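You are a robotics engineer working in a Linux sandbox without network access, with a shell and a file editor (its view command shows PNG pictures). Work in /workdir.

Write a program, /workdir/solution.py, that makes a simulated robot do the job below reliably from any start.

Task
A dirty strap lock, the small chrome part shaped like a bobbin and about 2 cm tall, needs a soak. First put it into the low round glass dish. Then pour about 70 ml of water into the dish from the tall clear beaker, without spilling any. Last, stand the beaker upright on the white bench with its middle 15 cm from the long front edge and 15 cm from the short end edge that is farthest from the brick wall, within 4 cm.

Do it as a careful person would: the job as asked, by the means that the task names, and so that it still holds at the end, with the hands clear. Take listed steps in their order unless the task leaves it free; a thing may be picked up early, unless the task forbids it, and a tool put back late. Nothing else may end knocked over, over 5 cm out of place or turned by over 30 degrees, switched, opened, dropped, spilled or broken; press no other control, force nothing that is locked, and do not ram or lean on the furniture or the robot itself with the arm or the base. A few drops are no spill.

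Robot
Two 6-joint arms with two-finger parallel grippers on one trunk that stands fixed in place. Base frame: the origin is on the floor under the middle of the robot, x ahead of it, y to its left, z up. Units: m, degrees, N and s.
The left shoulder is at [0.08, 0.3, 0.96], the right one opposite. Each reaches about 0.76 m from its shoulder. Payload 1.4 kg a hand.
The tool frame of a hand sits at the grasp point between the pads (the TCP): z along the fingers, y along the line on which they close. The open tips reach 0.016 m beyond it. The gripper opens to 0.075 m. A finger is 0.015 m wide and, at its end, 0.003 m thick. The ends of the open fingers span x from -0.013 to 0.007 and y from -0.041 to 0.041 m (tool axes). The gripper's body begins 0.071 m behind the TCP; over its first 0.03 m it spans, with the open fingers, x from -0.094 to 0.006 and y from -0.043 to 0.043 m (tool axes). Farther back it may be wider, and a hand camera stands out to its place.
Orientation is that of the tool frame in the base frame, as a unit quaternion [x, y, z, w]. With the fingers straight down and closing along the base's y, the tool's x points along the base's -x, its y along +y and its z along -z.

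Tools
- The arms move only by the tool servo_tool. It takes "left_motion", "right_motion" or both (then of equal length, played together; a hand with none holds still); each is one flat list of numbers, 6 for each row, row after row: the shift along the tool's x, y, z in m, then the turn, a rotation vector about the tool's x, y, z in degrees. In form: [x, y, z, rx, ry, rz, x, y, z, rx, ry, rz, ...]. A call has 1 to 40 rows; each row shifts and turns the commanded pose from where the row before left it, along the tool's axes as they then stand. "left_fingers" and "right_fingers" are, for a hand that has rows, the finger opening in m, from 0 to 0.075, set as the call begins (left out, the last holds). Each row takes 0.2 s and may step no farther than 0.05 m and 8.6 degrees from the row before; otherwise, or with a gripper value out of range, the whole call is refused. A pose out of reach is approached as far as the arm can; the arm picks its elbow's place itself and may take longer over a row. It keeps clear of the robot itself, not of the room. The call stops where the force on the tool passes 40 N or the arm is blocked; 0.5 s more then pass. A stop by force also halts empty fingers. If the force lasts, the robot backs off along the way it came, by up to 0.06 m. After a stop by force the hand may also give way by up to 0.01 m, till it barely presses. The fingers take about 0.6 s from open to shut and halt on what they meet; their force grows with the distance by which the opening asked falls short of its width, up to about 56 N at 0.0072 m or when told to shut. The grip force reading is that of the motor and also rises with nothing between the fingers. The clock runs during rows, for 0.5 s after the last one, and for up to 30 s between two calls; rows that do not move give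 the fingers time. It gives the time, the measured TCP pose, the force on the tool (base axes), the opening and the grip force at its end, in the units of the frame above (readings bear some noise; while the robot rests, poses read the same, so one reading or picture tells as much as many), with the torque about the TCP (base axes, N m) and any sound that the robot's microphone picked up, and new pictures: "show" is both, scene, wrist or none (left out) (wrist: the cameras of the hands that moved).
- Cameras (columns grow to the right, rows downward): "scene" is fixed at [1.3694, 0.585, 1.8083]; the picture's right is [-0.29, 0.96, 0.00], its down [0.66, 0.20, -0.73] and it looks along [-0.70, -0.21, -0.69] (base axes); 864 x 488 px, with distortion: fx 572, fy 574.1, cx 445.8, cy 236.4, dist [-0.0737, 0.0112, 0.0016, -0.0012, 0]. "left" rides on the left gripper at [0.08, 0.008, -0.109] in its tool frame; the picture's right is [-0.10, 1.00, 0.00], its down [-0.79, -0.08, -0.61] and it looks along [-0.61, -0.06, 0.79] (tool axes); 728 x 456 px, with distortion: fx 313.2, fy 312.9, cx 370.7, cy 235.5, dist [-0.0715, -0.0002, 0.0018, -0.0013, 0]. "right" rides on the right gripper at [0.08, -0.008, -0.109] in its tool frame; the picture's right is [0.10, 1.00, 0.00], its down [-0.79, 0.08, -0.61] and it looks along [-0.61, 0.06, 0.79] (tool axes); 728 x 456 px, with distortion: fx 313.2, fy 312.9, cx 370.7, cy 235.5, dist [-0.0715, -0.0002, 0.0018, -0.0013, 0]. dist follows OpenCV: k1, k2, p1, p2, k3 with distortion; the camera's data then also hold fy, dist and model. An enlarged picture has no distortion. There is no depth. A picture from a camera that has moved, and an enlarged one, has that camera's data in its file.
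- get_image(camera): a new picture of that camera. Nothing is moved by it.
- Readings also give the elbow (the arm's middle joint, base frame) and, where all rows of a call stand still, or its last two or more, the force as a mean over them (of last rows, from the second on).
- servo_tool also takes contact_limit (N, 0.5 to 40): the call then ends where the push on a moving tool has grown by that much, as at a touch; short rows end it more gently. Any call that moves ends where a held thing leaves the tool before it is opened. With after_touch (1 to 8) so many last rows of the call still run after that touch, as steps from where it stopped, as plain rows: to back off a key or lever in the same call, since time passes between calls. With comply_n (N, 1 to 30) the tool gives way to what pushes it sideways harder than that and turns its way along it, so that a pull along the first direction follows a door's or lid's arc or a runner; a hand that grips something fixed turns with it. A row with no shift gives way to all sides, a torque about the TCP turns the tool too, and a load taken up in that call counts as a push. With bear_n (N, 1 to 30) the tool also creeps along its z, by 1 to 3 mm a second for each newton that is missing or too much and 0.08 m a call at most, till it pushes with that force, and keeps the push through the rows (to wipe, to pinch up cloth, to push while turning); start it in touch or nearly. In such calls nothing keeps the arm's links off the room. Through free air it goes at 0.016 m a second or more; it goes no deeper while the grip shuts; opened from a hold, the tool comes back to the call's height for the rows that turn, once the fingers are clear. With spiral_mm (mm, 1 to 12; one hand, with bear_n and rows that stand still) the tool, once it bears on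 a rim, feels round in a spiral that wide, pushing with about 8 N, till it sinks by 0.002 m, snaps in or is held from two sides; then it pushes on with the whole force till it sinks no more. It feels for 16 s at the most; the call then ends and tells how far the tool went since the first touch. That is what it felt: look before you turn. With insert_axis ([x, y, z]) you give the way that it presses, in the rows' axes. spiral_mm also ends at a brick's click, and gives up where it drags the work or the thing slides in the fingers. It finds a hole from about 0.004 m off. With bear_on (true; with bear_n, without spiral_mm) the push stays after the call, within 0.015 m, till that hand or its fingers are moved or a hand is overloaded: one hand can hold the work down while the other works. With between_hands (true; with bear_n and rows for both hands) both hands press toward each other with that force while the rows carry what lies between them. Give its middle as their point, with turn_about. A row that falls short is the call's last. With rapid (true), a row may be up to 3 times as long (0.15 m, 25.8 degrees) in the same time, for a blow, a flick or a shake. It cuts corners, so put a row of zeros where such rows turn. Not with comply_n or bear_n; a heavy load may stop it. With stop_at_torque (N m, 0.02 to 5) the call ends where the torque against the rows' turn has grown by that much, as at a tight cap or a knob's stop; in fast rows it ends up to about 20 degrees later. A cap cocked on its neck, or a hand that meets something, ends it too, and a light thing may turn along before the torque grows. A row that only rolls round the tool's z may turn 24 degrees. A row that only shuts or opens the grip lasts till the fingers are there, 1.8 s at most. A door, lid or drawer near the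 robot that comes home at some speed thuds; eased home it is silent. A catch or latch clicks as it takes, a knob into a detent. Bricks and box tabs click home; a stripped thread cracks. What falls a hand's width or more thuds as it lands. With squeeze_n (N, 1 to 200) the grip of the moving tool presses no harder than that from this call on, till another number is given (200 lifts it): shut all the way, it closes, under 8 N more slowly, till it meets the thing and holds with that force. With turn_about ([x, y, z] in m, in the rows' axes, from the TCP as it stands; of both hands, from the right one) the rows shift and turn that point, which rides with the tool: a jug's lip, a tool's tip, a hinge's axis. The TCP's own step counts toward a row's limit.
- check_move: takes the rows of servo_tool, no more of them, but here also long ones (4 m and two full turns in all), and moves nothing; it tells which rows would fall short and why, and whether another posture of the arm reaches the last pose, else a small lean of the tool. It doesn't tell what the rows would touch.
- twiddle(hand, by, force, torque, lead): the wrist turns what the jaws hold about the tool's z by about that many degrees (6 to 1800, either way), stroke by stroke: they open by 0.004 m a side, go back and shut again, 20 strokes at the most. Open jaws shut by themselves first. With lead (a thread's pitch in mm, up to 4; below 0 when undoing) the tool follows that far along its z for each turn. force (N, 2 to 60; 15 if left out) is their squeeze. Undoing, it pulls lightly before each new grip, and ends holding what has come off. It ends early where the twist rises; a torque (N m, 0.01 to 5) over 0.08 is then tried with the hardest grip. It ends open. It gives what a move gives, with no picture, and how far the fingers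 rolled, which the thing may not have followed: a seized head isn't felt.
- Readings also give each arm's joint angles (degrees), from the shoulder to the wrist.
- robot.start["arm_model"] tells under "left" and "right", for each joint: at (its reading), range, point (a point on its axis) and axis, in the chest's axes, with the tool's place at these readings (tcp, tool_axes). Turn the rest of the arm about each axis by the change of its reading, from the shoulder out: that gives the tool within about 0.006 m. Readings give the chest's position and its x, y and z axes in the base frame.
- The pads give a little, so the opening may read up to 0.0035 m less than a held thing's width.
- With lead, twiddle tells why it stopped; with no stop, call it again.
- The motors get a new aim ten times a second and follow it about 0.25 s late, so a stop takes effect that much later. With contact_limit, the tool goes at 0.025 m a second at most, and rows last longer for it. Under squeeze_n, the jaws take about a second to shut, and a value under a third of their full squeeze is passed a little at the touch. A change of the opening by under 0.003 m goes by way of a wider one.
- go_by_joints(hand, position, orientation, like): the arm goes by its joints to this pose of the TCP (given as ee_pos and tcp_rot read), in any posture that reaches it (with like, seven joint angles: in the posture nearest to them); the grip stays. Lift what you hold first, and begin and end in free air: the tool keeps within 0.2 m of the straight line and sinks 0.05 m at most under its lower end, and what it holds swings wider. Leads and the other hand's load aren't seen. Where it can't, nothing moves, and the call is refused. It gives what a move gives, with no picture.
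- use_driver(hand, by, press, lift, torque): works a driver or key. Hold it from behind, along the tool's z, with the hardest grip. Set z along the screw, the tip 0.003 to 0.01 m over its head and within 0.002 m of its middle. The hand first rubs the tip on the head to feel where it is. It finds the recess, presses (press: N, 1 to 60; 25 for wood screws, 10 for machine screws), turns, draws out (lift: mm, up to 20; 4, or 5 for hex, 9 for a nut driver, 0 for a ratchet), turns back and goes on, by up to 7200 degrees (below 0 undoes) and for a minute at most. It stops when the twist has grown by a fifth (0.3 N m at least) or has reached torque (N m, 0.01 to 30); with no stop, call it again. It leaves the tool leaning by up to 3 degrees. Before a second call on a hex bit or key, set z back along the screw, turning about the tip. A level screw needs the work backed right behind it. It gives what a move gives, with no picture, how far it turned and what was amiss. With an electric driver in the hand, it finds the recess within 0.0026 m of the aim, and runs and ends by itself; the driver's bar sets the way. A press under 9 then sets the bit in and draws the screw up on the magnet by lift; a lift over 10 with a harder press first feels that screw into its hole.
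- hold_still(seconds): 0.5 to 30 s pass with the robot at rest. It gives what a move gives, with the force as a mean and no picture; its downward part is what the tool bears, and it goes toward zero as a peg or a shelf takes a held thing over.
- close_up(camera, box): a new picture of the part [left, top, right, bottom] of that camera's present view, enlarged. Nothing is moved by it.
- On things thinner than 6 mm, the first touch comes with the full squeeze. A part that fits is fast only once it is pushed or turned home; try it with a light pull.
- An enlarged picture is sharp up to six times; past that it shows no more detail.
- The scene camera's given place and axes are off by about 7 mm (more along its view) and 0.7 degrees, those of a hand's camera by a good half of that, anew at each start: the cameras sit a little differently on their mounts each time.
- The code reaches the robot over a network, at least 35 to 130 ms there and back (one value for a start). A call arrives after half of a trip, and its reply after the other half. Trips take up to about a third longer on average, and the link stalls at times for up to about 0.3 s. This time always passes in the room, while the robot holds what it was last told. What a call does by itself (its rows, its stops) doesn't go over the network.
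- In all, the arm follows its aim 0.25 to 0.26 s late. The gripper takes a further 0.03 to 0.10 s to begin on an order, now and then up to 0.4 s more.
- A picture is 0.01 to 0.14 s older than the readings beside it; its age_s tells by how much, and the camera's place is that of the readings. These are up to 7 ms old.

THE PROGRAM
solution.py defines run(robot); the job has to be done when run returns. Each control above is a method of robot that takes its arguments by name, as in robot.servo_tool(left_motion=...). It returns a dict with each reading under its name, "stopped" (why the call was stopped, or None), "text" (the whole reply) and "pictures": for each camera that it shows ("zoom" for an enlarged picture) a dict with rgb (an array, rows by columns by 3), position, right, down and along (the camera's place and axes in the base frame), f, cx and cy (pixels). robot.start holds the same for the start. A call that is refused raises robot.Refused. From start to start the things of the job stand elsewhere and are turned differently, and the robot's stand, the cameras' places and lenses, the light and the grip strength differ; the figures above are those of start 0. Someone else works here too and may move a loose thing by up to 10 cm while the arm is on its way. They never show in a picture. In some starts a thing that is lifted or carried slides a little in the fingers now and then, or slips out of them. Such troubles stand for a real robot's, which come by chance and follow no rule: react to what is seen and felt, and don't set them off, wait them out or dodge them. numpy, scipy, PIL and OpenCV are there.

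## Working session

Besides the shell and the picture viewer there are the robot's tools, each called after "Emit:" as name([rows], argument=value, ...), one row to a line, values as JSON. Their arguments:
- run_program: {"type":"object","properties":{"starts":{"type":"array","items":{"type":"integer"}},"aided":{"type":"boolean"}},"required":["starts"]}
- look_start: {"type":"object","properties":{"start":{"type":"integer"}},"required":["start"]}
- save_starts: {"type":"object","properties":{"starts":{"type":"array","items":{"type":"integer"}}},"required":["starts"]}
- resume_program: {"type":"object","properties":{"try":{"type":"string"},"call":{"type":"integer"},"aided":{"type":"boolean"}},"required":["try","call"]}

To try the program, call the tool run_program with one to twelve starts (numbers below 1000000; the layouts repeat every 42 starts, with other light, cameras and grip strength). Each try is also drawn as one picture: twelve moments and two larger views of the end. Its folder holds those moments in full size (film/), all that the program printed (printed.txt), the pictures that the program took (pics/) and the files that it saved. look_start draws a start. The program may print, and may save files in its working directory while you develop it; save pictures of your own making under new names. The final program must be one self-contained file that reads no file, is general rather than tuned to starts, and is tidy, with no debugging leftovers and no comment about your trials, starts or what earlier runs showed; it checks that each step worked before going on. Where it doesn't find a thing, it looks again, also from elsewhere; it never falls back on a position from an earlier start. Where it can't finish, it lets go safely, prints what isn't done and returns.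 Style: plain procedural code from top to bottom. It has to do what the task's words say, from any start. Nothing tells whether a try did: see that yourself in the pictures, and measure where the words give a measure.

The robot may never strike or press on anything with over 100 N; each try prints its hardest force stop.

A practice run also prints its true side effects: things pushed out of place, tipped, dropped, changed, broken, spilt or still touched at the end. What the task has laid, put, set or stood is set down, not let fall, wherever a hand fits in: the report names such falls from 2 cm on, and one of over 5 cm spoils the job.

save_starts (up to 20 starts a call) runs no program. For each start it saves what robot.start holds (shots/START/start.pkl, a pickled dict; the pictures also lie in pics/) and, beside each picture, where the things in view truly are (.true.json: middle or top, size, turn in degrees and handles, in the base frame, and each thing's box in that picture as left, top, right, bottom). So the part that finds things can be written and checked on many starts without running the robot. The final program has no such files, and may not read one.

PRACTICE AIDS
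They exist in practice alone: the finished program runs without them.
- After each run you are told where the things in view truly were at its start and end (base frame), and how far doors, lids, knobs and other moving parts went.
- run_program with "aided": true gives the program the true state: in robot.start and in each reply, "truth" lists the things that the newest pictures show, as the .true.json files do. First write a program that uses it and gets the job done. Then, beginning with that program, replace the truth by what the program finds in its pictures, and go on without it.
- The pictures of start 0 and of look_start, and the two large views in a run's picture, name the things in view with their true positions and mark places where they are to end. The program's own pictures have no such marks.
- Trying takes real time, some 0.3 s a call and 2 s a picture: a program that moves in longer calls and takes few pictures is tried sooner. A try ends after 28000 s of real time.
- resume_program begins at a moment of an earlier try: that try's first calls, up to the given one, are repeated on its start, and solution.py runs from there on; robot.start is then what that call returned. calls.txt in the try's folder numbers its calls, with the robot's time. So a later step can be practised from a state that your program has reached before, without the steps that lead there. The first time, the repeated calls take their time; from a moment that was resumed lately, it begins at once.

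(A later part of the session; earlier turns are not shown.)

```bash
cd /workdir && cat src/p5_task.py
```

```text
# ---------------------------------------------------------------- handling

def travel(world, arm, target, gap):
    """Take the empty hand to a pose, around the things."""
    stops = route(world, arm, target, max(gap, arm["gap"]))
    follow(arm, straight([where(arm), *stops], 0.025, 6), **{arm["hand"] + "_fingers": gap})


def park(world):
    """Take the empty hands out of the way."""
    for arm in free_arms(world):
        target = parking(world, arm)
        if length((target - where(arm))[:3, 3]) > 0.04:
            if arm["read"][2, 3] < BENCH_TOP:
                move(arm, [shifted(where(arm), (BENCH_TOP + 0.07 - arm["read"][2, 3]) * UP)], 0.03)
            travel(world, arm, target, min(arm["gap"], WIDE_OPEN))


def watch(world, arm, place):
    """Turn a free hand's camera on a place from above, keeping the hand by its own shoulder."""
    azimuth = azimuth_of(place - TURRET[arm["hand"]]) + 20 * SIDE[arm["hand"]]
    travel(world, arm, shifted(lookout(arm, azimuth, 50), 0.06 * UP), WIDE_OPEN)


def free_arms(world):
    return [arm for arm in world["arms"].values() if not arm["held"]]


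def second_look(world, thing, first):
    """Let the free hands look at the place of a doubtful sighting. Gives it if they bear it out, or their own, or None."""
    for arm in sorted(free_arms(world), key=lambda one: length(first["middle"] - TURRET[one["hand"]])):
        watch(world, arm, first["middle"])
        second = spot(world, arm["hand"], thing, first["middle"], 0.04 if thing is LOCK else 0.06, first["axis"][2] < 0.5)
        park(world)
        if score_of(second) > thing["fair"] and length(second["middle"] - first["middle"]) < 0.03 and second["axis"] @ first["axis"] > 0.9:
            return first
        if score_of(second) > thing["sure"]:
            return second
    return None


def search(world, camera, thing, guesses, reach, fallen_too=False):
    """The best sighting of a thing near one of the guesses, or None."""
    doubtful = []
    for guess in guesses:
        found = spot(world, camera, thing, guess, reach, fallen_too)
        if camera == "scene" and score_of(found) > thing["sure"]:
            return found
        if found:
            doubtful.append(found)
    for first in sorted(doubtful, key=score_of, reverse=True)[:3]:
        found = second_look(world, thing, first)
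        if found:
            return found
    return None


def locate(world, thing):
    """Look for a thing where it was, then all over the bench: with the scene camera, then with the hands' cameras."""
    last = world["seen"].get(thing["name"])
    found = last and search(world, "scene", thing, [last[0]], 0.03, fallen_too=True)
    if not found and thing is LOCK and world["earlier tiles"]:
        found = search(world, "scene", thing, small_changes(world), 0.018, fallen_too=True)
    found = found or search(world, "scene", thing, look_alikes(world, "scene", thing), 0.015)
    if not found and last:
        found = second_look(world, thing, {"middle": last[0], "axis": last[1], "camera": "hand"})
    for arm in free_arms(world):
        for azimuth in (-25, 5):
            if not found:
                travel(world, arm, lookout(arm, SIDE[arm["hand"]] * azimuth, 60, 0.36), WIDE_OPEN)
                found = (search(world, arm["hand"], thing, look_alikes(world, arm["hand"], thing), 0.04)
                         or search(world, "scene", thing, look_alikes(world, "scene", thing), 0.015))
                park(world)
    return found


def survey(world, things):
    """Find where the things are now. Where one is missing, free both hands for the next search."""
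    for thing in things:
        found = locate(world, thing)
        if not found:
            let_go(world)
            raise Retry(f"the {thing['name']} was not found")
        remember(world, thing, found)


def take_bearings(world):
    """Let each hand look at the glass nearest to it, so as to relate its readings to the scene camera."""
    for arm in world["arms"].values():
        for thing in sorted((BEAKER, DISH), key=lambda one: length(place_of(world, one) - TURRET[arm["hand"]])):
            toward = place_of(world, thing) - TURRET[arm["hand"]]
            travel(world, arm, lookout(arm, azimuth_of(toward), 55, np.clip(length(toward) - 0.18, 0.26, 0.45)), WIDE_OPEN)
            if sighted(world, arm, thing, 0.07, "fair"):
                arm["bearings"] = {"shift": arm["shift"], "twist": arm["twist"]}
                break
        park(world)


def is_gripping(arm, thing):
    return thing["gaps"][0] < arm["gap"] < thing["gaps"][1]


def weight_of(world, thing):
    return thing["weight"] - (0.01 * world["poured"] if thing is BEAKER else 0)


def grip_seen(world, arm, reach, lean):
    """The grip on the beaker as the hand's camera shows it, or None. Only a beaker between the pads counts."""
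    pose, (middle, axis) = where(arm, "read"), held_beaker(arm)
    found = seek(world, arm["hand"], BEAKER, middle, [axis], reach, lean)
    if not found:
        return None
    middle, axis = found["middle"], found["axis"]
    ahead = unit(np.cross(pose[:3, 1], axis))
    stand = make_pose(middle - axis * BEAKER["height"] / 2, np.transpose([ahead, np.cross(axis, ahead), axis]))
    grip = np.linalg.inv(stand) @ pose
    return grip if abs(grip[0, 3]) < 0.025 and abs(grip[1, 3]) < 0.004 else None


def check_hold(world, arm):
    """Make sure that the hand still has its thing, and see how the beaker sits in it."""
    if not is_gripping(arm, arm["held"]):
        raise Retry(f"the {arm['held']['name']} is not in the fingers")
    before = arm["grip"]
    for reach, lean in ((0.012, 6), (0.03, 18)) if arm["held"] is BEAKER else ():
        grip = grip_seen(world, arm, reach, lean)
        if grip is not None:
            arm["grip"] = grip
            note('  grip', arm['grip'][:3, 3] * 1000, turn_between(before, arm['grip']))  #D
            break
    if abs((arm["grip"] - before)[2, 3]) > 0.008 or length(turn_between(before, arm["grip"])) > 8:
        raise Retry("the beaker has slid in the fingers")


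def pick_up(world, arm, thing, grip):
    """Close in on a thing by stages, looking at it from each, then grip and lift it."""
    sunk = 0.006 if is_lying(world, thing) else 0
    target = shifted(reaching(world, arm, thing, grip[None], place_of(world, thing)[None])[1][0, 0], -sunk * UP)
    first, *nearer = [backed(target, *stop) for stop in thing["way"]]
    travel(world, arm, first, thing["open"])
    sight(world, arm, thing, 0.035)
    check_glasses(world)
    arm["way out"] = [first]
    for stop in nearer:
        move(arm, [stop], 0.012)
        settle(arm, 0.003)
        arm["way out"].insert(0, stop)
        sight(world, arm, thing, 0.018)
    check_glasses(world)
    move(arm, [nearer[-1], target], 0.005)
    settle(arm)
    set_fingers(arm, 0, squeeze_n=thing["squeeze"])
    if not is_gripping(arm, thing):
        raise Retry(f"the fingers missed the {thing['name']}")
    arm.update(held=thing, grip=shifted(grip, -sunk * UP), load=weight_of(world, thing))
    move(arm, [backed(target, 0.007, thing["lift"])], 0.004)
    settle(arm, 0.004)
    check_hold(world, arm)


def carry(world, arm, target, checked=True):
    """Carry the held thing low over the bench to a pose of the tool, checking the hold on the way."""
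    path = straight([where(arm), *route(world, arm, target, arm["gap"])], 0.01, 2.5)
    for leg in np.array_split(path, len(path) // 16 + 1):
        follow(arm, leg)
        if checked:
            check_hold(world, arm)
            check_glasses(world)
    settle(arm, 0.003)


def release(world, arm, gap):
    """Open the fingers and draw the hand back along its way out."""
    arm.update(held=None, load=0.0)
    set_fingers(arm, min(gap, WIDE_OPEN))
    if arm["way out"]:
        way, arm["way out"] = arm["way out"], []
        move(arm, way, 0.01)
    park(world)


def lower(world, arm, target):
    """Let the bench take the held thing's weight, and let go."""
    thing = arm["held"]
    move(arm, [target], 0.003)
    world["seen"][thing["name"]] = (middle_of(thing, stand_of(arm)[:3, 3], UP), UP)
    for share, depth in ((0.5, 0.002), (0.0, 0.004)) if arm["load"] else ():
        arm["load"] *= share
        move(arm, [shifted(target, -depth * UP)], 0.003)
    arm["way out"] = [backed(where(arm, "read"), *stop) for stop in thing["way"][::-1]]
    release(world, arm, thing["open"])


def set_down(world, arm, place, checked=True):
    """Carry the held thing to a place on the bench and stand it there."""
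    target = reaching(world, arm, arm["held"], arm["grip"][None], place[None])[1][0, 0]
    stand = target @ np.linalg.inv(arm["grip"])
    carry(world, arm, backed(target, 0.004, arm["held"]["lift"]), checked)
    lower(world, arm, stand @ arm["grip"])


# ---------------------------------------------------------------- the strap lock

def put_in_dish(world, arm):
    target = reaching(world, arm, DISH, grips_of(DISH), place_of(world, DISH)[None])
    target = target[1][target[0].argmin(), 0]
    above = backed(target, *DISH["way"][0])
    check_glasses(world)
    carry(world, arm, above)
    sight(world, arm, DISH, 0.025)
    move(arm, [above, target], 0.005)
    settle(arm, 0.004)
    arm["way out"] = [above]
    world["seen"][LOCK["name"]] = (middle_of(LOCK, place_of(world, DISH), UP), UP)
    release(world, arm, arm["gap"] + 0.012)
    survey(world, [DISH, BEAKER])
    found = spot(world, "scene", LOCK, world["seen"][LOCK["name"]][0], 0.025, fallen_too=True)
    if not found:
        raise Retry("the strap lock is not seen in the dish")
    if found["score"] > LOCK["sure"]:
        remember(world, LOCK, found)


def lock_is_in(world):
    world["lock in dish"] = length(place_of(world, LOCK) - place_of(world, DISH)) < DISH["radius"]
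    if not world["lock in dish"]:
        world["earlier tiles"] = bench_tiles(world, "scene")
    return world["lock in dish"]


# ---------------------------------------------------------------- the water

AMOUNTS = np.arange(0, 120, 0.5)
LOCK_ML = 3  # the room that the strap lock takes up in the dish


def content(thing, level, tilt=0.0):
    """Millilitres in a glass, with the water up to a level on the wall toward which it tilts."""
    floor, narrow, top, wide = thing["inside"]
    heights, radii = np.linspace(floor, top, 400), np.linspace(narrow, wide, 400)
    dry = (heights - np.reshape(level, (-1, 1))) / np.tan(np.radians(np.reshape(tilt, (-1, 1))) + 1e-6) + wide
    chord = np.clip(dry / radii, -1, 1)
    return 1e6 * (top - floor) * (radii ** 2 * (np.arccos(chord) - chord * np.sqrt(1 - chord ** 2))).mean(-1)


def tilt_that_leaves(millilitres):
    tilts = np.arange(90, 0, -0.25)
    return np.interp(millilitres, content(BEAKER, BEAKER["height"], tilts), tilts)


def water_votes(world, camera, thing, middle, axis, amounts):
    """For each amount, how well a camera sees the ring that so much water makes on a glass's wall."""
    reach, lean = (0.035, 3) if thing is BEAKER else (0.01, 1)
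    found = seek(world, camera, thing, middle, [axis], reach, lean, "fair")
    if not found:
        return 0 * amounts
    middle, axis, picture = found["middle"], found["axis"], found["picture"]
    floor, narrow, top, wide = thing["inside"]
    levels = np.arange(floor + 0.003, top - 0.004, 0.0002)
    spokes = np.array([heading(azimuth) for azimuth in range(0, 360, 4)])
    centres = middle + np.outer(levels - thing["height"] / 2, axis)
    rings = centres[:, None] + np.interp(levels, [floor, top], [narrow, wide])[:, None, None] * spokes
    field = blurred(edge_field(picture), 0.0004 * pixels_a_metre(picture, middle))
    votes = agreement(field, project(picture, rings), edge_keys(picture, rings, np.cross(UP, spokes)))
    log_water(camera, thing, levels, votes)  #D
    return np.interp(amounts, content(thing, levels), votes - np.median(votes), 0, 0)


def measure_supply(world):
    """See how much water the beaker holds."""
    amounts = np.arange(WANTED_ML + 10, 340, 0.5)
    for arm in world["arms"].values():
        watch(world, arm, place_of(world, BEAKER))
    votes = sum(water_votes(world, camera, BEAKER, *world["seen"]["beaker"], amounts) for camera in ("scene", *HANDS))
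    park(world)
    if votes.max() < 0.15:
        raise Retry("the water's level is not seen")
    world["supply"] = amounts[votes.argmax()]
    print(f"The beaker holds {world['supply']:.0f} ml")


def most_likely(votes, expected):
    """The amount poured that the votes speak for, or the expected one where they are too faint."""
    merits = (votes > 0.17) * votes - 0.1 * ((AMOUNTS - expected) / 20) ** 2
    return AMOUNTS[merits.argmax()]


def dish_votes(world, cameras):
    return sum(water_votes(world, camera, DISH, *world["seen"]["dish"], AMOUNTS + LOCK_ML) for camera in cameras)


def measure_poured(world, arm, cameras):
    """See how much water has gone from the upright beaker into the dish."""
    settle(arm, 0.003)
    world["robot"].hold_still(seconds=3)
    votes = sum(water_votes(world, camera, BEAKER, *held_beaker(arm), world["supply"] - AMOUNTS) for camera in cameras)
    world["poured"] = most_likely(votes + dish_votes(world, cameras), world["poured"])
    print(f"{world['poured']:.0f} ml have been poured")


def tilt_of(arm):
    return np.degrees(np.arccos(min(stand_of(arm)[2, 2], 1)))


def tip(world, arm, ways, tilt, step):
    """Tip the beaker on, or back, to a tilt, by a step a row. A stretched arm pours into the dish's nearer half."""
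    tilts = np.linspace(tilt_of(arm), tilt, int(abs(tilt - tilt_of(arm)) / step) + 2)
    poses, ahead = pouring(world, *ways, tilts) @ arm["grip"], heading(ways[1])
    arm["load"] = weight_of(world, BEAKER)
    inward = ahead * (ahead @ unit((TURRET[arm["hand"]] - place_of(world, DISH)) * FLAT))
    move(arm, shifted(poses, np.outer(np.clip(0.018 - spare_reach(arm, poses), 0, 0.012), inward)), 0.008)


def fills_up(world, arm, cameras):
    """Watch the dish for as long as the water runs. Tells whether it is about to have enough."""
    expected = world["supply"] - content(BEAKER, BEAKER["height"], tilt_of(arm) - 1.3)[0]
    for wait in [1.5] + 10 * [0.5]:
        world["robot"].hold_still(seconds=wait)
        before = world["poured"]
        world["poured"] = most_likely(dish_votes(world, cameras), max(before, expected))
        note('DISH', world['poured'], 'expected', round(expected))  #D
        rise = np.clip(world["poured"] - before, 0, 5)
        if world["poured"] + rise >= WANTED_ML - 1.5:
            return True
        if rise < 1.5:
            break
    return False


def pour_once(world, arm, ways, cameras, leeway):
    """Tip the beaker over the dish, by ever less as the dish fills, and bring it back upright."""
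    dry = min(tilt_that_leaves(world["supply"] - world["poured"]) - 5, 58)
    try:
        for tilt in (0.7 * dry, dry):
            tip(world, arm, ways, tilt, 2)
            settle(arm)
            check_hold(world, arm)
            watch_beaker(world, arm, cameras)
        if not any(seek(world, camera, DISH, world["seen"]["dish"][0], [UP], 0.006, 1, "fair") for camera in cameras):
            raise Retry("the dish is not seen under the beaker")
        tip(world, arm, ways, dry, 2)
        settle(arm)
        tilt = tilt_that_leaves(world["supply"] - max(WANTED_ML - 15, world["poured"]))
        while tilt < tilt_that_leaves(world["supply"] - WANTED_ML) + leeway:
            tip(world, arm, ways, tilt, 0.35)
            if fills_up(world, arm, cameras):
                break
            log_pour(world, arm, True)  #D
            check_hold(world, arm)
            tilt += np.clip((WANTED_ML - world["poured"]) / 20, 0.5, 1.2)
    finally:
        tip(world, arm, ways, min(tilt_of(arm), dry + 4), 0.75)
        world["robot"].hold_still(seconds=3)
        tip(world, arm, ways, 0, 2)


def pour(world, arm):
    """Pour while the scene camera and the other hand watch; then check both levels, and top up if need be."""
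    ways = best_pour(world, arm, arm["grip"][None])[1][0]
    note('pour', ways[0], ways[1] - ways[0])  #D
    check_glasses(world)
    carry(world, arm, pouring(world, *ways, [0])[0] @ arm["grip"])
    watcher = world["arms"][OTHER[arm["hand"]]]
    watch(world, watcher, place_of(world, DISH))
    cameras = ["scene", watcher["hand"]] if sighted(world, watcher, DISH, 0.035) else ["scene"]
    watch_beaker(world, arm, cameras)
    if world["poured"]:
        measure_poured(world, arm, cameras)
    for leeway in (4, 6, 8):
        if not enough_poured(world):
            pour_once(world, arm, ways, cameras, leeway)
            measure_poured(world, arm, cameras)
    park(world)


def enough_poured(world):
    return world["poured"] > WANTED_ML - 8


# ---------------------------------------------------------------- the beaker's place

def stand_at_place(world, arm):
    """Set the beaker down at its place, and note by how much to aim off should it have to be done again."""
    set_down(world, arm, world["place"] + world["allowance"])
    survey(world, [BEAKER])
    world["allowance"] = np.clip(world["allowance"] + world["place"] - place_of(world, BEAKER), -0.03, 0.03)


def beaker_is_placed(world):
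    return BEAKER in on_bench(world) and length(place_of(world, BEAKER) - world["place"]) < 0.022


# ---------------------------------------------------------------- the job

def holder_of(world):
    return next((arm for arm in world["arms"].values() if arm["held"]), None)


def clear_hands(world):
    """Open and park each hand that holds nothing, or has lost what it held."""
    for arm in world["arms"].values():
        thing = arm["held"]
        if thing:
            send(arm, [arm["command"]] * 4)
            if is_gripping(arm, thing):
                continue
            arm["way out"] = [backed(where(arm, "read"), *stop) for stop in ((0.01, 0.03, 0), thing["way"][0])]
        if arm["way out"]:
            release(world, arm, BEAKER["open"] if world["lock in dish"] else LOCK["open"])
        arm.update(arm["bearings"])
    park(world)


def get_ready(world):
    """Find the bench, the things and the water's level, and relate the arms to the scene camera."""
    picture = world["robot"].get_image(camera="scene")["pictures"]["scene"]
    world["bench"], edge_seen = find_corner(carried(picture, np.eye(4)))
    if edge_seen < 0.035:
        raise Retry("the bench's corner is not seen")
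    survey(world, [BEAKER])
    park(world)
    survey(world, [DISH])
    take_bearings(world)
    measure_supply(world)
    survey(world, THINGS)


def handle(world, thing, ending_cost, ending, is_done):
    """Get a thing into a hand that can do a step, by way of the bench where needed, and do the step."""
    for _ in range(8):
        if holder_of(world) is None:
            if is_done(world):
                return
            arm, grip, _ = choose(world, thing, ending_cost)
            pick_up(world, arm, thing, grip)
        arm, _, relay = choose(world, thing, ending_cost, holder_of(world))
        if relay is None:
            ending(world, arm)
            if is_done(world):
                return
        else:
            set_down(world, arm, relay)
            survey(world, [thing])
    raise GiveUp(f"the {thing['name']} did not come to its place")


def do_lock(world):
    holder = holder_of(world)
    if holder is None:
        if lock_is_in(world):
            return
        world["place"] = place_aside(world)
    if holder is None or holder["held"] is BEAKER:
        handle(world, BEAKER, place_cost, stand_at_place, beaker_is_placed)
    handle(world, LOCK, dish_cost, put_in_dish, lock_is_in)


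def do_water(world):
    world.update(place=goal_of(world), allowance=np.zeros(3))
    handle(world, BEAKER, pour_cost, pour, enough_poured)


def do_beaker(world):
    world["place"] = goal_of(world)
    handle(world, BEAKER, place_cost, stand_at_place, beaker_is_placed)


def persist(world, action):
    """Do something; after each trouble, clear the hands, find the things anew and take it up again."""
    for attempt in range(10):
        try:
            if attempt:
                clear_hands(world)
                survey(world, on_bench(world))
            return action(world)
        except Retry as trouble:
            print(f"Looking again: {trouble}")
            note('RETRY', trouble)  #D
    raise GiveUp("the troubles did not end")


def let_go(world):
    """Stand what is held on the nearest free part of the bench, and take the hands away."""
    for _ in range(3):
        try:
            clear_hands(world)
            arm = holder_of(world)
            if arm:
                spots, costs = resting_spots(world, arm["held"], place_below(arm))
                costs += reaching(world, arm, arm["held"], arm["grip"][None], spots)[0][0]
                set_down(world, arm, spots[costs.argmin()], checked=False)
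            return
        except (Retry, world["robot"].Refused) as trouble:
            print(f"Trouble in letting go: {trouble}")


def run(robot):
    world = {"robot": robot, "scene": carried(robot.start["pictures"]["scene"], np.eye(4)), "arms": {}, "seen": {},
             "seen by": {}, "clear view": 0.03, "earlier tiles": [], "lock in dish": False, "poured": 0.0, "allowance": np.zeros(3)}
    for hand in HANDS:
        arm = world["arms"][hand] = new_arm(robot, hand)
        arm["lens"] = hand_lens(arm, robot.start["pictures"][hand])
    steps = {"putting the strap lock into the dish": do_lock, "pouring the water": do_water,
             "standing the beaker at its place": do_beaker}
    try:
        persist(world, get_ready)
        for name in list(steps):
            persist(world, steps[name])
            del steps[name]
        print("Done")
    except (GiveUp, robot.Refused) as trouble:
        let_go(world)
        print(f"Not done: {', '.join(steps)} ({trouble})")
    finally:  #D
        log_end(world)  #D
```

```bash
cd /workdir && ls; ls tries 2>/dev/null | tail -60; ls runs 2>/dev/null | tail -60; cat src/p6_debug.py; cat dev/ed.py
```

```text
build.sh
dev
pics
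runs
shots
solution.py
src
start0
020_start15
020_start20
020_start22
020_start3
020_start33
020_start5
020_start8
021_start20
022_start35
023_start0
023_start11
023_start12
023_start14
023_start2
023_start20
023_start26
023_start33
023_start4
023_start6
023_start8
023_start9
024_start12
024_start4
024_start9
025_start101
025_start102
025_start103
025_start104
025_start107
025_start108
025_start109
025_start110
025_start111
025_start112
025_start113
025_start99
026_start115
026_start116
026_start118
026_start120
026_start121
026_start122
027_start115
027_start116
027_start118
027_start123
027_start124
027_start125
028_start126
028_start128
028_start129
028_start131
028_start133
028_start134
028_start136
028_start139
028_start148
028_start152
028_start157
028_start159
import pickle, time, os  #D
DBG = {'t': 0, 'n': 0, 'ims': [], 'truth': {}, 'calls': 0}  #D
np.set_printoptions(precision=1, suppress=True, linewidth=200)  #D
def note(*a):  #D
    with open('log.txt', 'a') as f: print(DBG['t'], *a, file=f)  #D
def trace(arm, reply):  #D
    h = arm["hand"]; DBG['t'] = reply['t']  #D
    extra = [l for l in reply['text'].split('\n') if not l.startswith(('left_', 'right_', 'chest', 't:', 'stops so')) and 'allow a turn' not in l]  #D
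    e = (arm["read"][:3, 3] - arm["aim"][:3, 3]) * 1000  #D
    with open('trace.txt', 'a') as f: print(f"{reply['t']} {h} {arm['read'][:3, 3] * 1000} e={e} r={turn_between(arm['aim'], arm['read'])} gap={arm['gap']} g={reply[h + '_gripper_force']} q={arm['joints'].round()}", *extra, file=f)  #D
    if extra: note('!!', *extra); print('!!', reply['t'], *extra)  #D
def keep_truth(reply):  #D
    DBG['t'] = reply.get('t', DBG['t'])  #D
    for t in reply.get('truth', []): DBG['truth'][t['name'][:3]] = t  #D
def log_fit(world, camera, thing, picture, middle, score, ok, foot, axis, axes, reach, depth, lean):  #D
    shown = sample(np.float32(~picture["hidden"]), project(picture, outline(thing, foot, axis, picture["position"])[0])).mean()  #D
    DBG['n'] += 1; n = DBG['n']  #D
    note(f"#{n} {camera} {thing['name']} {score:.2f}/{shown:.2f}{'' if ok else ' NO'} d", (middle_of(thing, foot, axis) - middle) * 1000, 'lean %.1f' % np.degrees(np.arccos(min(axis[2], 1))))  #D
    os.makedirs('fits', exist_ok=True)  #D
    pickle.dump(dict(picture={**picture, 'rgb': cv2.imencode('.png', picture['rgb'])[1], 'hidden': np.packbits(picture['hidden'])}, camera=camera, name=thing['name'], middle=middle, axes=axes, reach=reach, depth=depth, lean=lean, score=score, shown=shown, foot=foot, axis=axis), open(f'fits/{n:03d}.pkl', 'wb'))  #D
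    im = picture['rgb'][:, :, ::-1].copy(); u = project(picture, outline(thing, foot, axis, picture['position'], 60)[0])  #D
    im[cv2.morphologyEx(np.uint8(picture['hidden']), cv2.MORPH_GRADIENT, np.ones((2, 2), np.uint8)) > 0] = (255, 0, 255)  #D
    c = (u.min(0) + u.max(0)) / 2; w = max(np.ptp(u, axis=0).max() * 0.65, 30); s = 100 / w  #D
    out = cv2.warpAffine(cv2.GaussianBlur(im, (0, 0), max(0.4 / s, 0.1)), np.array([[s, 0, -(c[0] - w) * s], [0, s, -(c[1] - w) * s]]), (200, 200))  #D
    for p in (u - c + w) * s: cv2.circle(out, (int(p[0] * 16), int(p[1] * 16)), 10, (0, 0, 255), -1, cv2.LINE_AA, 4)  #D
    if camera != 'scene': out = out[::-1, ::-1].copy()  #D
    cv2.putText(out, f"{n} {camera[0]} {score:.2f}/{shown:.2f}", (3, 14), 0, 0.5, (255, 0, 0) if ok else (0, 0, 255), 1 if ok else 2); DBG['ims'].append(out)  #D
def log_water(camera, thing, levels, votes):  #D
    open(f"fits/{DBG['n']:03d}.water", 'w')  #D
    pk = np.flatnonzero(votes == ndimage.maximum_filter1d(votes, 15)); pk = pk[np.argsort(-votes[pk])[:3]]  #D
    note('   water', camera, thing['name'], *['%.1fmm %.0fml %.2f |' % (levels[i] * 1000, content(thing, levels[i])[0], votes[i] - np.median(votes)) for i in pk])  #D
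def log_pour(world, arm, snap=False):  #D
    m, ax = held_beaker(arm); T = DBG['truth']  #D
    if snap and not DBG.get('snapped'): DBG['snapped'] = 1; p = look(world, 'scene', place_of(world, DISH) + 0.04 * UP, 0.08); cv2.imwrite(f"pour.jpg", p['rgb'][:, :, ::-1])  #D
    note('TILT cmd %.1f est %.1f' % (tilt_of(arm), np.degrees(np.arccos(ax[2]))), *(['true', T['bea'].get('tilt'), 'err', 1000 * (np.array(T['bea']['centre']) - T['gla']['centre'] - m + world['seen']['dish'][0])] if T else []), 'lag', 1000 * (arm['read'] - arm['aim'])[:3, 3])  #D
def log_end(world):  #D
    if world['poured']:  #D
        for th in (BEAKER, DISH):  #D
            a = np.arange(0, 300, 0.5); print('end', th['name'], a[water_votes(world, 'scene', th, *world['seen'][th['name']], a).argmax()], end='; ')  #D
        cv2.imwrite('end.jpg', look(world, 'scene', place_of(world, DISH), 0.11)['rgb'][:, :, ::-1])  #D
    ims = DBG['ims'] + [np.zeros((200, 200, 3), np.uint8)] * (-len(DBG['ims']) % 9)  #D
    for k in range(0, len(ims), 63): cv2.imwrite(f'fits{k // 63}.jpg', np.vstack([np.hstack(ims[i:i + 9]) for i in range(k, min(k + 63, len(ims)), 9)]))  #D
    print('t', DBG['t'], 'cpu', round(time.process_time()))  #D
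import glob,re
def rep(old,new,count=1):
    hits=[f for f in glob.glob('/workdir/src/p*.py') if old in open(f).read()]
    assert len(hits)==1,(len(hits),old)
    s=open(hits[0]).read(); assert count is None or s.count(old)==count,(s.count(old),old)
    open(hits[0],'w').write(s.replace(old,new))
def redef(name,new):
    for f in glob.glob('/workdir/src/p*.py'):
        s=open(f).read(); m=re.search(r'^def '+name+r'\(.*?\n(?=\n*(?:[^\s]|\Z))',s,re.S|re.M)
        if m:
            rest=s[m.end():]
            open(f,'w').write(s[:m.start()]+(new.strip('\n')+'\n'+rest if new.strip() else rest.lstrip('\n'))); return
    raise KeyError(name)
```

Emit:
run_program(starts=[169,184,189,198,194,171,188,172,174,177,179,180])

```text
start 169: the program ran to its end; ended at 244 s after 213 calls; force stops 0; side effects: none; picture: runs/029_start169/film.png
truly, at the start (base frame, m): chrome strap lock middle [0.524, 0.079, 0.952], turned 35.0 degrees; glass cleaning dish middle [0.534, -0.067, 0.958], turned -114.0 degrees; beaker of water middle [0.613, 0.08, 0.995], turned -156.0 degrees; bench front strip top [0.615, 0.18, 0.94], turned 0.0 degrees
truly, at the end (base frame, m): chrome strap lock middle [0.534, -0.065, 0.956], turned 32.0 degrees; glass cleaning dish middle [0.534, -0.067, 0.958], turned -114.0 degrees; beaker of water middle [0.631, -0.288, 0.995], turned 173.0 degrees; bench front strip top [0.615, 0.18, 0.94], turned 0.0 degrees
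The beaker holds 182 ml
72 ml have been poured
Done
end beaker 109.0; end dish 73.5; t 242.8 cpu 45

start 184: the program ran to its end; ended at 229 s after 187 calls; force stops 0; side effects: none; picture: runs/029_start184/film.png
truly, at the start (base frame, m): chrome strap lock middle [0.552, 0.116, 0.952], turned -22.0 degrees; glass cleaning dish middle [0.581, 0.024, 0.958], turned -35.0 degrees; beaker of water middle [0.622, 0.34, 0.995], turned 71.0 degrees; bench front strip top [0.565, 0.33, 0.94], turned 0.0 degrees
truly, at the end (base frame, m): chrome strap lock middle [0.581, 0.021, 0.956], turned -15.0 degrees; glass cleaning dish middle [0.581, 0.024, 0.958], turned -35.0 degrees; beaker of water middle [0.58, -0.123, 0.995], turned 37.0 degrees; bench front strip top [0.565, 0.33, 0.94], turned 0.0 degrees
truly, parts that move: amplifier power key slides from 0 (shut) to 2 (open) mm: -0 at the start, -0 to -0 on the way, -0 at the end; amplifier volume knob turns from 0 (shut) to 300 (open) degrees: 0 at the start, 0 to 0 on the way, 0 at the end
The beaker holds 182 ml
66 ml have been poured
Done
end beaker 119.5; end dish 69.0; t 227.6 cpu 44

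start 189: the program ran to its end; ended at 284 s after 236 calls; force stops 0; side effects: none; picture: runs/029_start189/film.png
truly, at the start (base frame, m): chrome strap lock middle [0.467, 0.131, 0.952], turned 62.0 degrees; glass cleaning dish middle [0.578, 0.143, 0.958], turned -51.0 degrees; beaker of water middle [0.592, 0.293, 0.995], turned 64.0 degrees; bench front strip top [0.565, 0.33, 0.94], turned 0.0 degrees
truly, at the end (base frame, m): chrome strap lock middle [0.575, 0.145, 0.956], turned 74.0 degrees; glass cleaning dish middle [0.578, 0.143, 0.958], turned -51.0 degrees; beaker of water middle [0.579, -0.128, 0.995], turned 35.0 degrees; bench front strip top [0.565, 0.33, 0.94], turned 0.0 degrees
The beaker holds 182 ml
Looking again: the beaker has slid in the fingers
72 ml have been poured
Done
end beaker 113.5; end dish 73.5; t 283.0 cpu 58

start 198: the program ran to its end; ended at 230 s after 184 calls; force stops 0; side effects: none; picture: runs/029_start198/film.png
truly, at the start (base frame, m): chrome strap lock middle [0.607, 0.147, 0.952], turned -50.0 degrees; glass cleaning dish middle [0.479, 0.03, 0.958], turned 166.0 degrees; beaker of water middle [0.433, 0.211, 0.995], turned -131.0 degrees; bench front strip top [0.515, 0.28, 0.94], turned 0.0 degrees; open-ended spanner middle [0.715, -0.279, 0.941], turned 5.0 degrees; dusting brush middle [0.67, -0.13, 0.948], turned 90.0 degrees
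truly, at the end (base frame, m): chrome strap lock middle [0.478, 0.033, 0.956], turned -84.0 degrees; glass cleaning dish middle [0.479, 0.03, 0.958], turned 166.0 degrees; beaker of water middle [0.533, -0.16, 0.995], turned -168.0 degrees; bench front strip top [0.515, 0.28, 0.94], turned 0.0 degrees
truly, parts that move: amplifier power key slides from 0 (shut) to 2 (open) mm: -0 at the start, -0 to -0 on the way, -0 at the end
The beaker holds 182 ml
66 ml have been poured
Done
end beaker 118.0; end dish 67.0; t 229.0 cpu 41

start 194: the program ran to its end; ended at 385 s after 302 calls; force stops 0; side effects: none; picture: runs/029_start194/film.png
truly, at the start (base frame, m): chrome strap lock middle [0.584, -0.07, 0.952], turned 92.0 degrees; glass cleaning dish middle [0.712, 0.024, 0.958], turned 94.0 degrees; beaker of water middle [0.619, 0.141, 0.995], turned -32.0 degrees; bench front strip top [0.615, 0.18, 0.94], turned 0.0 degrees
truly, at the end (base frame, m): chrome strap lock middle [0.727, 0.024, 0.952], turned 66.0 degrees; glass cleaning dish middle [0.712, 0.024, 0.958], turned 94.0 degrees; beaker of water middle [0.639, -0.266, 0.995], turned -76.0 degrees; bench front strip top [0.615, 0.18, 0.94], turned 0.0 degrees
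truly, parts that move: amplifier power key slides from 0 (shut) to 2 (open) mm: -0 at the start, -0 to -0 on the way, -0 at the end; amplifier volume knob turns from 0 (shut) to 300 (open) degrees: 0 at the start, 0 to 0 on the way, 0 at the end; amplifier gain knob turns from 0 (shut) to 300 (open) degrees: 150 at the start, 150 to 150 on the way, 150 at the end; amplifier input socket turns from 0 (shut) to 360 (open) degrees: 0 at the start, 0 to 0 on the way, 0 at the end
The beaker holds 181 ml
Looking again: the left hand doesn't see the strap lock where it was
67 ml have been poured
Done
end beaker 119.0; end dish 69.0; t 383.8 cpu 93

start 171: the program ran to its end; ended at 272 s after 203 calls; force stops 0; side effects: none; picture: runs/029_start171/film.png
truly, at the start (base frame, m): chrome strap lock middle [0.445, 0.136, 0.952], turned 74.0 degrees; glass cleaning dish middle [0.501, -0.042, 0.958], turned -136.0 degrees; beaker of water middle [0.605, 0.222, 0.995], turned -41.0 degrees; bench front strip top [0.515, 0.28, 0.94], turned 0.0 degrees; open-ended spanner middle [0.715, -0.279, 0.941], turned 5.0 degrees; dusting brush middle [0.67, -0.13, 0.948], turned 90.0 degrees
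truly, at the end (base frame, m): chrome strap lock middle [0.503, -0.042, 0.956], turned 55.0 degrees; glass cleaning dish middle [0.501, -0.042, 0.958], turned -136.0 degrees; beaker of water middle [0.534, -0.168, 0.995], turned -86.0 degrees; bench front strip top [0.515, 0.28, 0.94], turned 0.0 degrees
truly, parts that move: amplifier power key slides from 0 (shut) to 2 (open) mm: -0 at the start, -0 to -0 on the way, -0 at the end; amplifier volume knob turns from 0 (shut) to 300 (open) degrees: 0 at the start, 0 to 0 on the way, 0 at the end
The beaker holds 181 ml
70 ml have been poured
Done
end beaker 114.5; end dish 73.0; t 270.1 cpu 47

start 188: the program ran to its end; ended at 249 s after 188 calls; force stops 0; side effects: none; picture: runs/029_start188/film.png
truly, at the start (base frame, m): chrome strap lock middle [0.547, 0.005, 0.952], turned 148.0 degrees; glass cleaning dish middle [0.578, -0.166, 0.958], turned 64.0 degrees; beaker of water middle [0.768, 0.133, 0.995], turned 117.0 degrees; bench front strip top [0.774, 0.117, 0.94], turned -45.0 degrees; open-ended spanner middle [0.521, -0.42, 0.941], turned -40.0 degrees; dusting brush middle [0.594, -0.283, 0.948], turned 45.0 degrees
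truly, at the end (base frame, m): chrome strap lock middle [0.58, -0.17, 0.956], turned 130.0 degrees; glass cleaning dish middle [0.578, -0.166, 0.958], turned 64.0 degrees; beaker of water middle [0.516, -0.075, 0.995], turned 99.0 degrees; bench front strip top [0.774, 0.117, 0.94], turned -45.0 degrees; open-ended spanner middle [0.521, -0.42, 0.941], turned -40.0 degrees; dusting brush middle [0.594, -0.283, 0.948], turned 45.0 degrees
The beaker holds 182 ml
Looking again: the dish is not seen under the beaker
Not done: pouring the water, standing the beaker at its place (no way was found to move the beaker within the arms' reach)
t 248.8 cpu 43

start 172: the program ran to its end; ended at 234 s after 194 calls; force stops 0; side effects: none; picture: runs/029_start172/film.png
truly, at the start (base frame, m): chrome strap lock middle [0.594, 0.227, 0.952], turned -79.0 degrees; glass cleaning dish middle [0.443, 0.118, 0.958], turned -82.0 degrees; beaker of water middle [0.493, 0.364, 0.995], turned -111.0 degrees; bench front strip top [0.515, 0.33, 0.94], turned 0.0 degrees; open-ended spanner middle [0.715, -0.229, 0.941], turned 5.0 degrees; dusting brush middle [0.67, -0.08, 0.948], turned 90.0 degrees
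truly, at the end (base frame, m): chrome strap lock middle [0.441, 0.121, 0.956], turned -101.0 degrees; glass cleaning dish middle [0.443, 0.118, 0.958], turned -82.0 degrees; beaker of water middle [0.534, -0.131, 0.995], turned -161.0 degrees; bench front strip top [0.515, 0.33, 0.94], turned 0.0 degrees
The beaker holds 182 ml
70 ml have been poured
Done
end beaker 113.5; end dish 74.0; t 232.1 cpu 44

start 174: the program ran to its end; ended at 239 s after 184 calls; force stops 0; side effects: none; picture: runs/029_start174/film.png
truly, at the start (base frame, m): chrome strap lock middle [0.616, 0.222, 0.952], turned -110.0 degrees; glass cleaning dish middle [0.573, -0.015, 0.958], turned -112.0 degrees; beaker of water middle [0.505, 0.259, 0.995], turned -91.0 degrees; bench front strip top [0.565, 0.33, 0.94], turned 0.0 degrees
truly, at the end (base frame, m): chrome strap lock middle [0.576, -0.016, 0.956], turned -167.0 degrees; glass cleaning dish middle [0.573, -0.015, 0.958], turned -112.0 degrees; beaker of water middle [0.586, -0.125, 0.995], turned -124.0 degrees; bench front strip top [0.565, 0.33, 0.94], turned 0.0 degrees
The beaker holds 182 ml
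73 ml have been poured
Done
end beaker 113.5; end dish 75.0; t 237.1 cpu 43

start 177: the program ran to its end; ended at 240 s after 192 calls; force stops 0; side effects: none; picture: runs/029_start177/film.png
truly, at the start (base frame, m): chrome strap lock middle [0.528, 0.015, 0.952], turned 19.0 degrees; glass cleaning dish middle [0.623, -0.108, 0.958], turned 143.0 degrees; beaker of water middle [0.66, 0.01, 0.995], turned -179.0 degrees; bench front strip top [0.615, 0.08, 0.94], turned 0.0 degrees
truly, at the end (base frame, m): chrome strap lock middle [0.628, -0.109, 0.956], turned 2.0 degrees; glass cleaning dish middle [0.623, -0.108, 0.958], turned 143.0 degrees; beaker of water middle [0.632, -0.37, 0.995], turned 147.0 degrees; bench front strip top [0.615, 0.08, 0.94], turned 0.0 degrees
The beaker holds 182 ml
66 ml have been poured
Done
end beaker 117.0; end dish 67.0; t 238.9 cpu 43

start 179: the program ran to its end; ended at 280 s after 190 calls; force stops 0; side effects: none; picture: runs/029_start179/film.png
truly, at the start (base frame, m): chrome strap lock middle [0.525, 0.047, 0.952], turned -101.0 degrees; glass cleaning dish middle [0.554, -0.087, 0.958], turned 89.0 degrees; beaker of water middle [0.596, 0.197, 0.995], turned -134.0 degrees; bench front strip top [0.565, 0.13, 0.94], turned 0.0 degrees; dusting brush middle [0.72, -0.28, 0.948], turned 90.0 degrees
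truly, at the end (base frame, m): chrome strap lock middle [0.557, -0.09, 0.956], turned -110.0 degrees; glass cleaning dish middle [0.553, -0.088, 0.958], turned 88.0 degrees; beaker of water middle [0.518, 0.005, 0.995], turned -149.0 degrees; bench front strip top [0.565, 0.13, 0.94], turned 0.0 degrees
truly, parts that move: tuner input socket turns from 0 (shut) to 360 (open) degrees: 0 at the start, 0 to 0 on the way, 0 at the end; tuner power key slides from 0 (shut) to 2 (open) mm: -0 at the start, -0 to -0 on the way, -0 at the end
The beaker holds 180 ml
Looking again: the dish is not seen under the beaker
!! 234.9 left hand out of reach, approached as far as the arm can: row 16 (row 16: the arm would meet the other arm; short by 0.012 m and 4.0 degrees)
Looking again: the left arm stopped short (out of reach)
Not done: pouring the water, standing the beaker at its place (no way was found to move the beaker within the arms' reach)
t 280.3 cpu 47

start 180: the program ran to its end; ended at 227 s after 178 calls; force stops 0; side effects: none; picture: runs/029_start180/film.png
truly, at the start (base frame, m): chrome strap lock middle [0.514, 0.168, 0.952], turned -142.0 degrees; glass cleaning dish middle [0.608, 0.033, 0.958], turned 154.0 degrees; beaker of water middle [0.559, 0.391, 0.995], turned 3.0 degrees; open-ended spanner middle [0.765, -0.179, 0.941], turned 5.0 degrees; dusting brush middle [0.72, -0.03, 0.948], turned 90.0 degrees
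truly, at the end (base frame, m): chrome strap lock middle [0.606, 0.029, 0.956], turned -153.0 degrees; glass cleaning dish middle [0.608, 0.033, 0.958], turned 154.0 degrees; beaker of water middle [0.58, -0.084, 0.995], turned -44.0 degrees; bench front strip top [0.565, 0.38, 0.94], turned 0.0 degrees
The beaker holds 181 ml
65 ml have been poured
Done
end beaker 115.0; end dish 69.0; t 225.9 cpu 43
```

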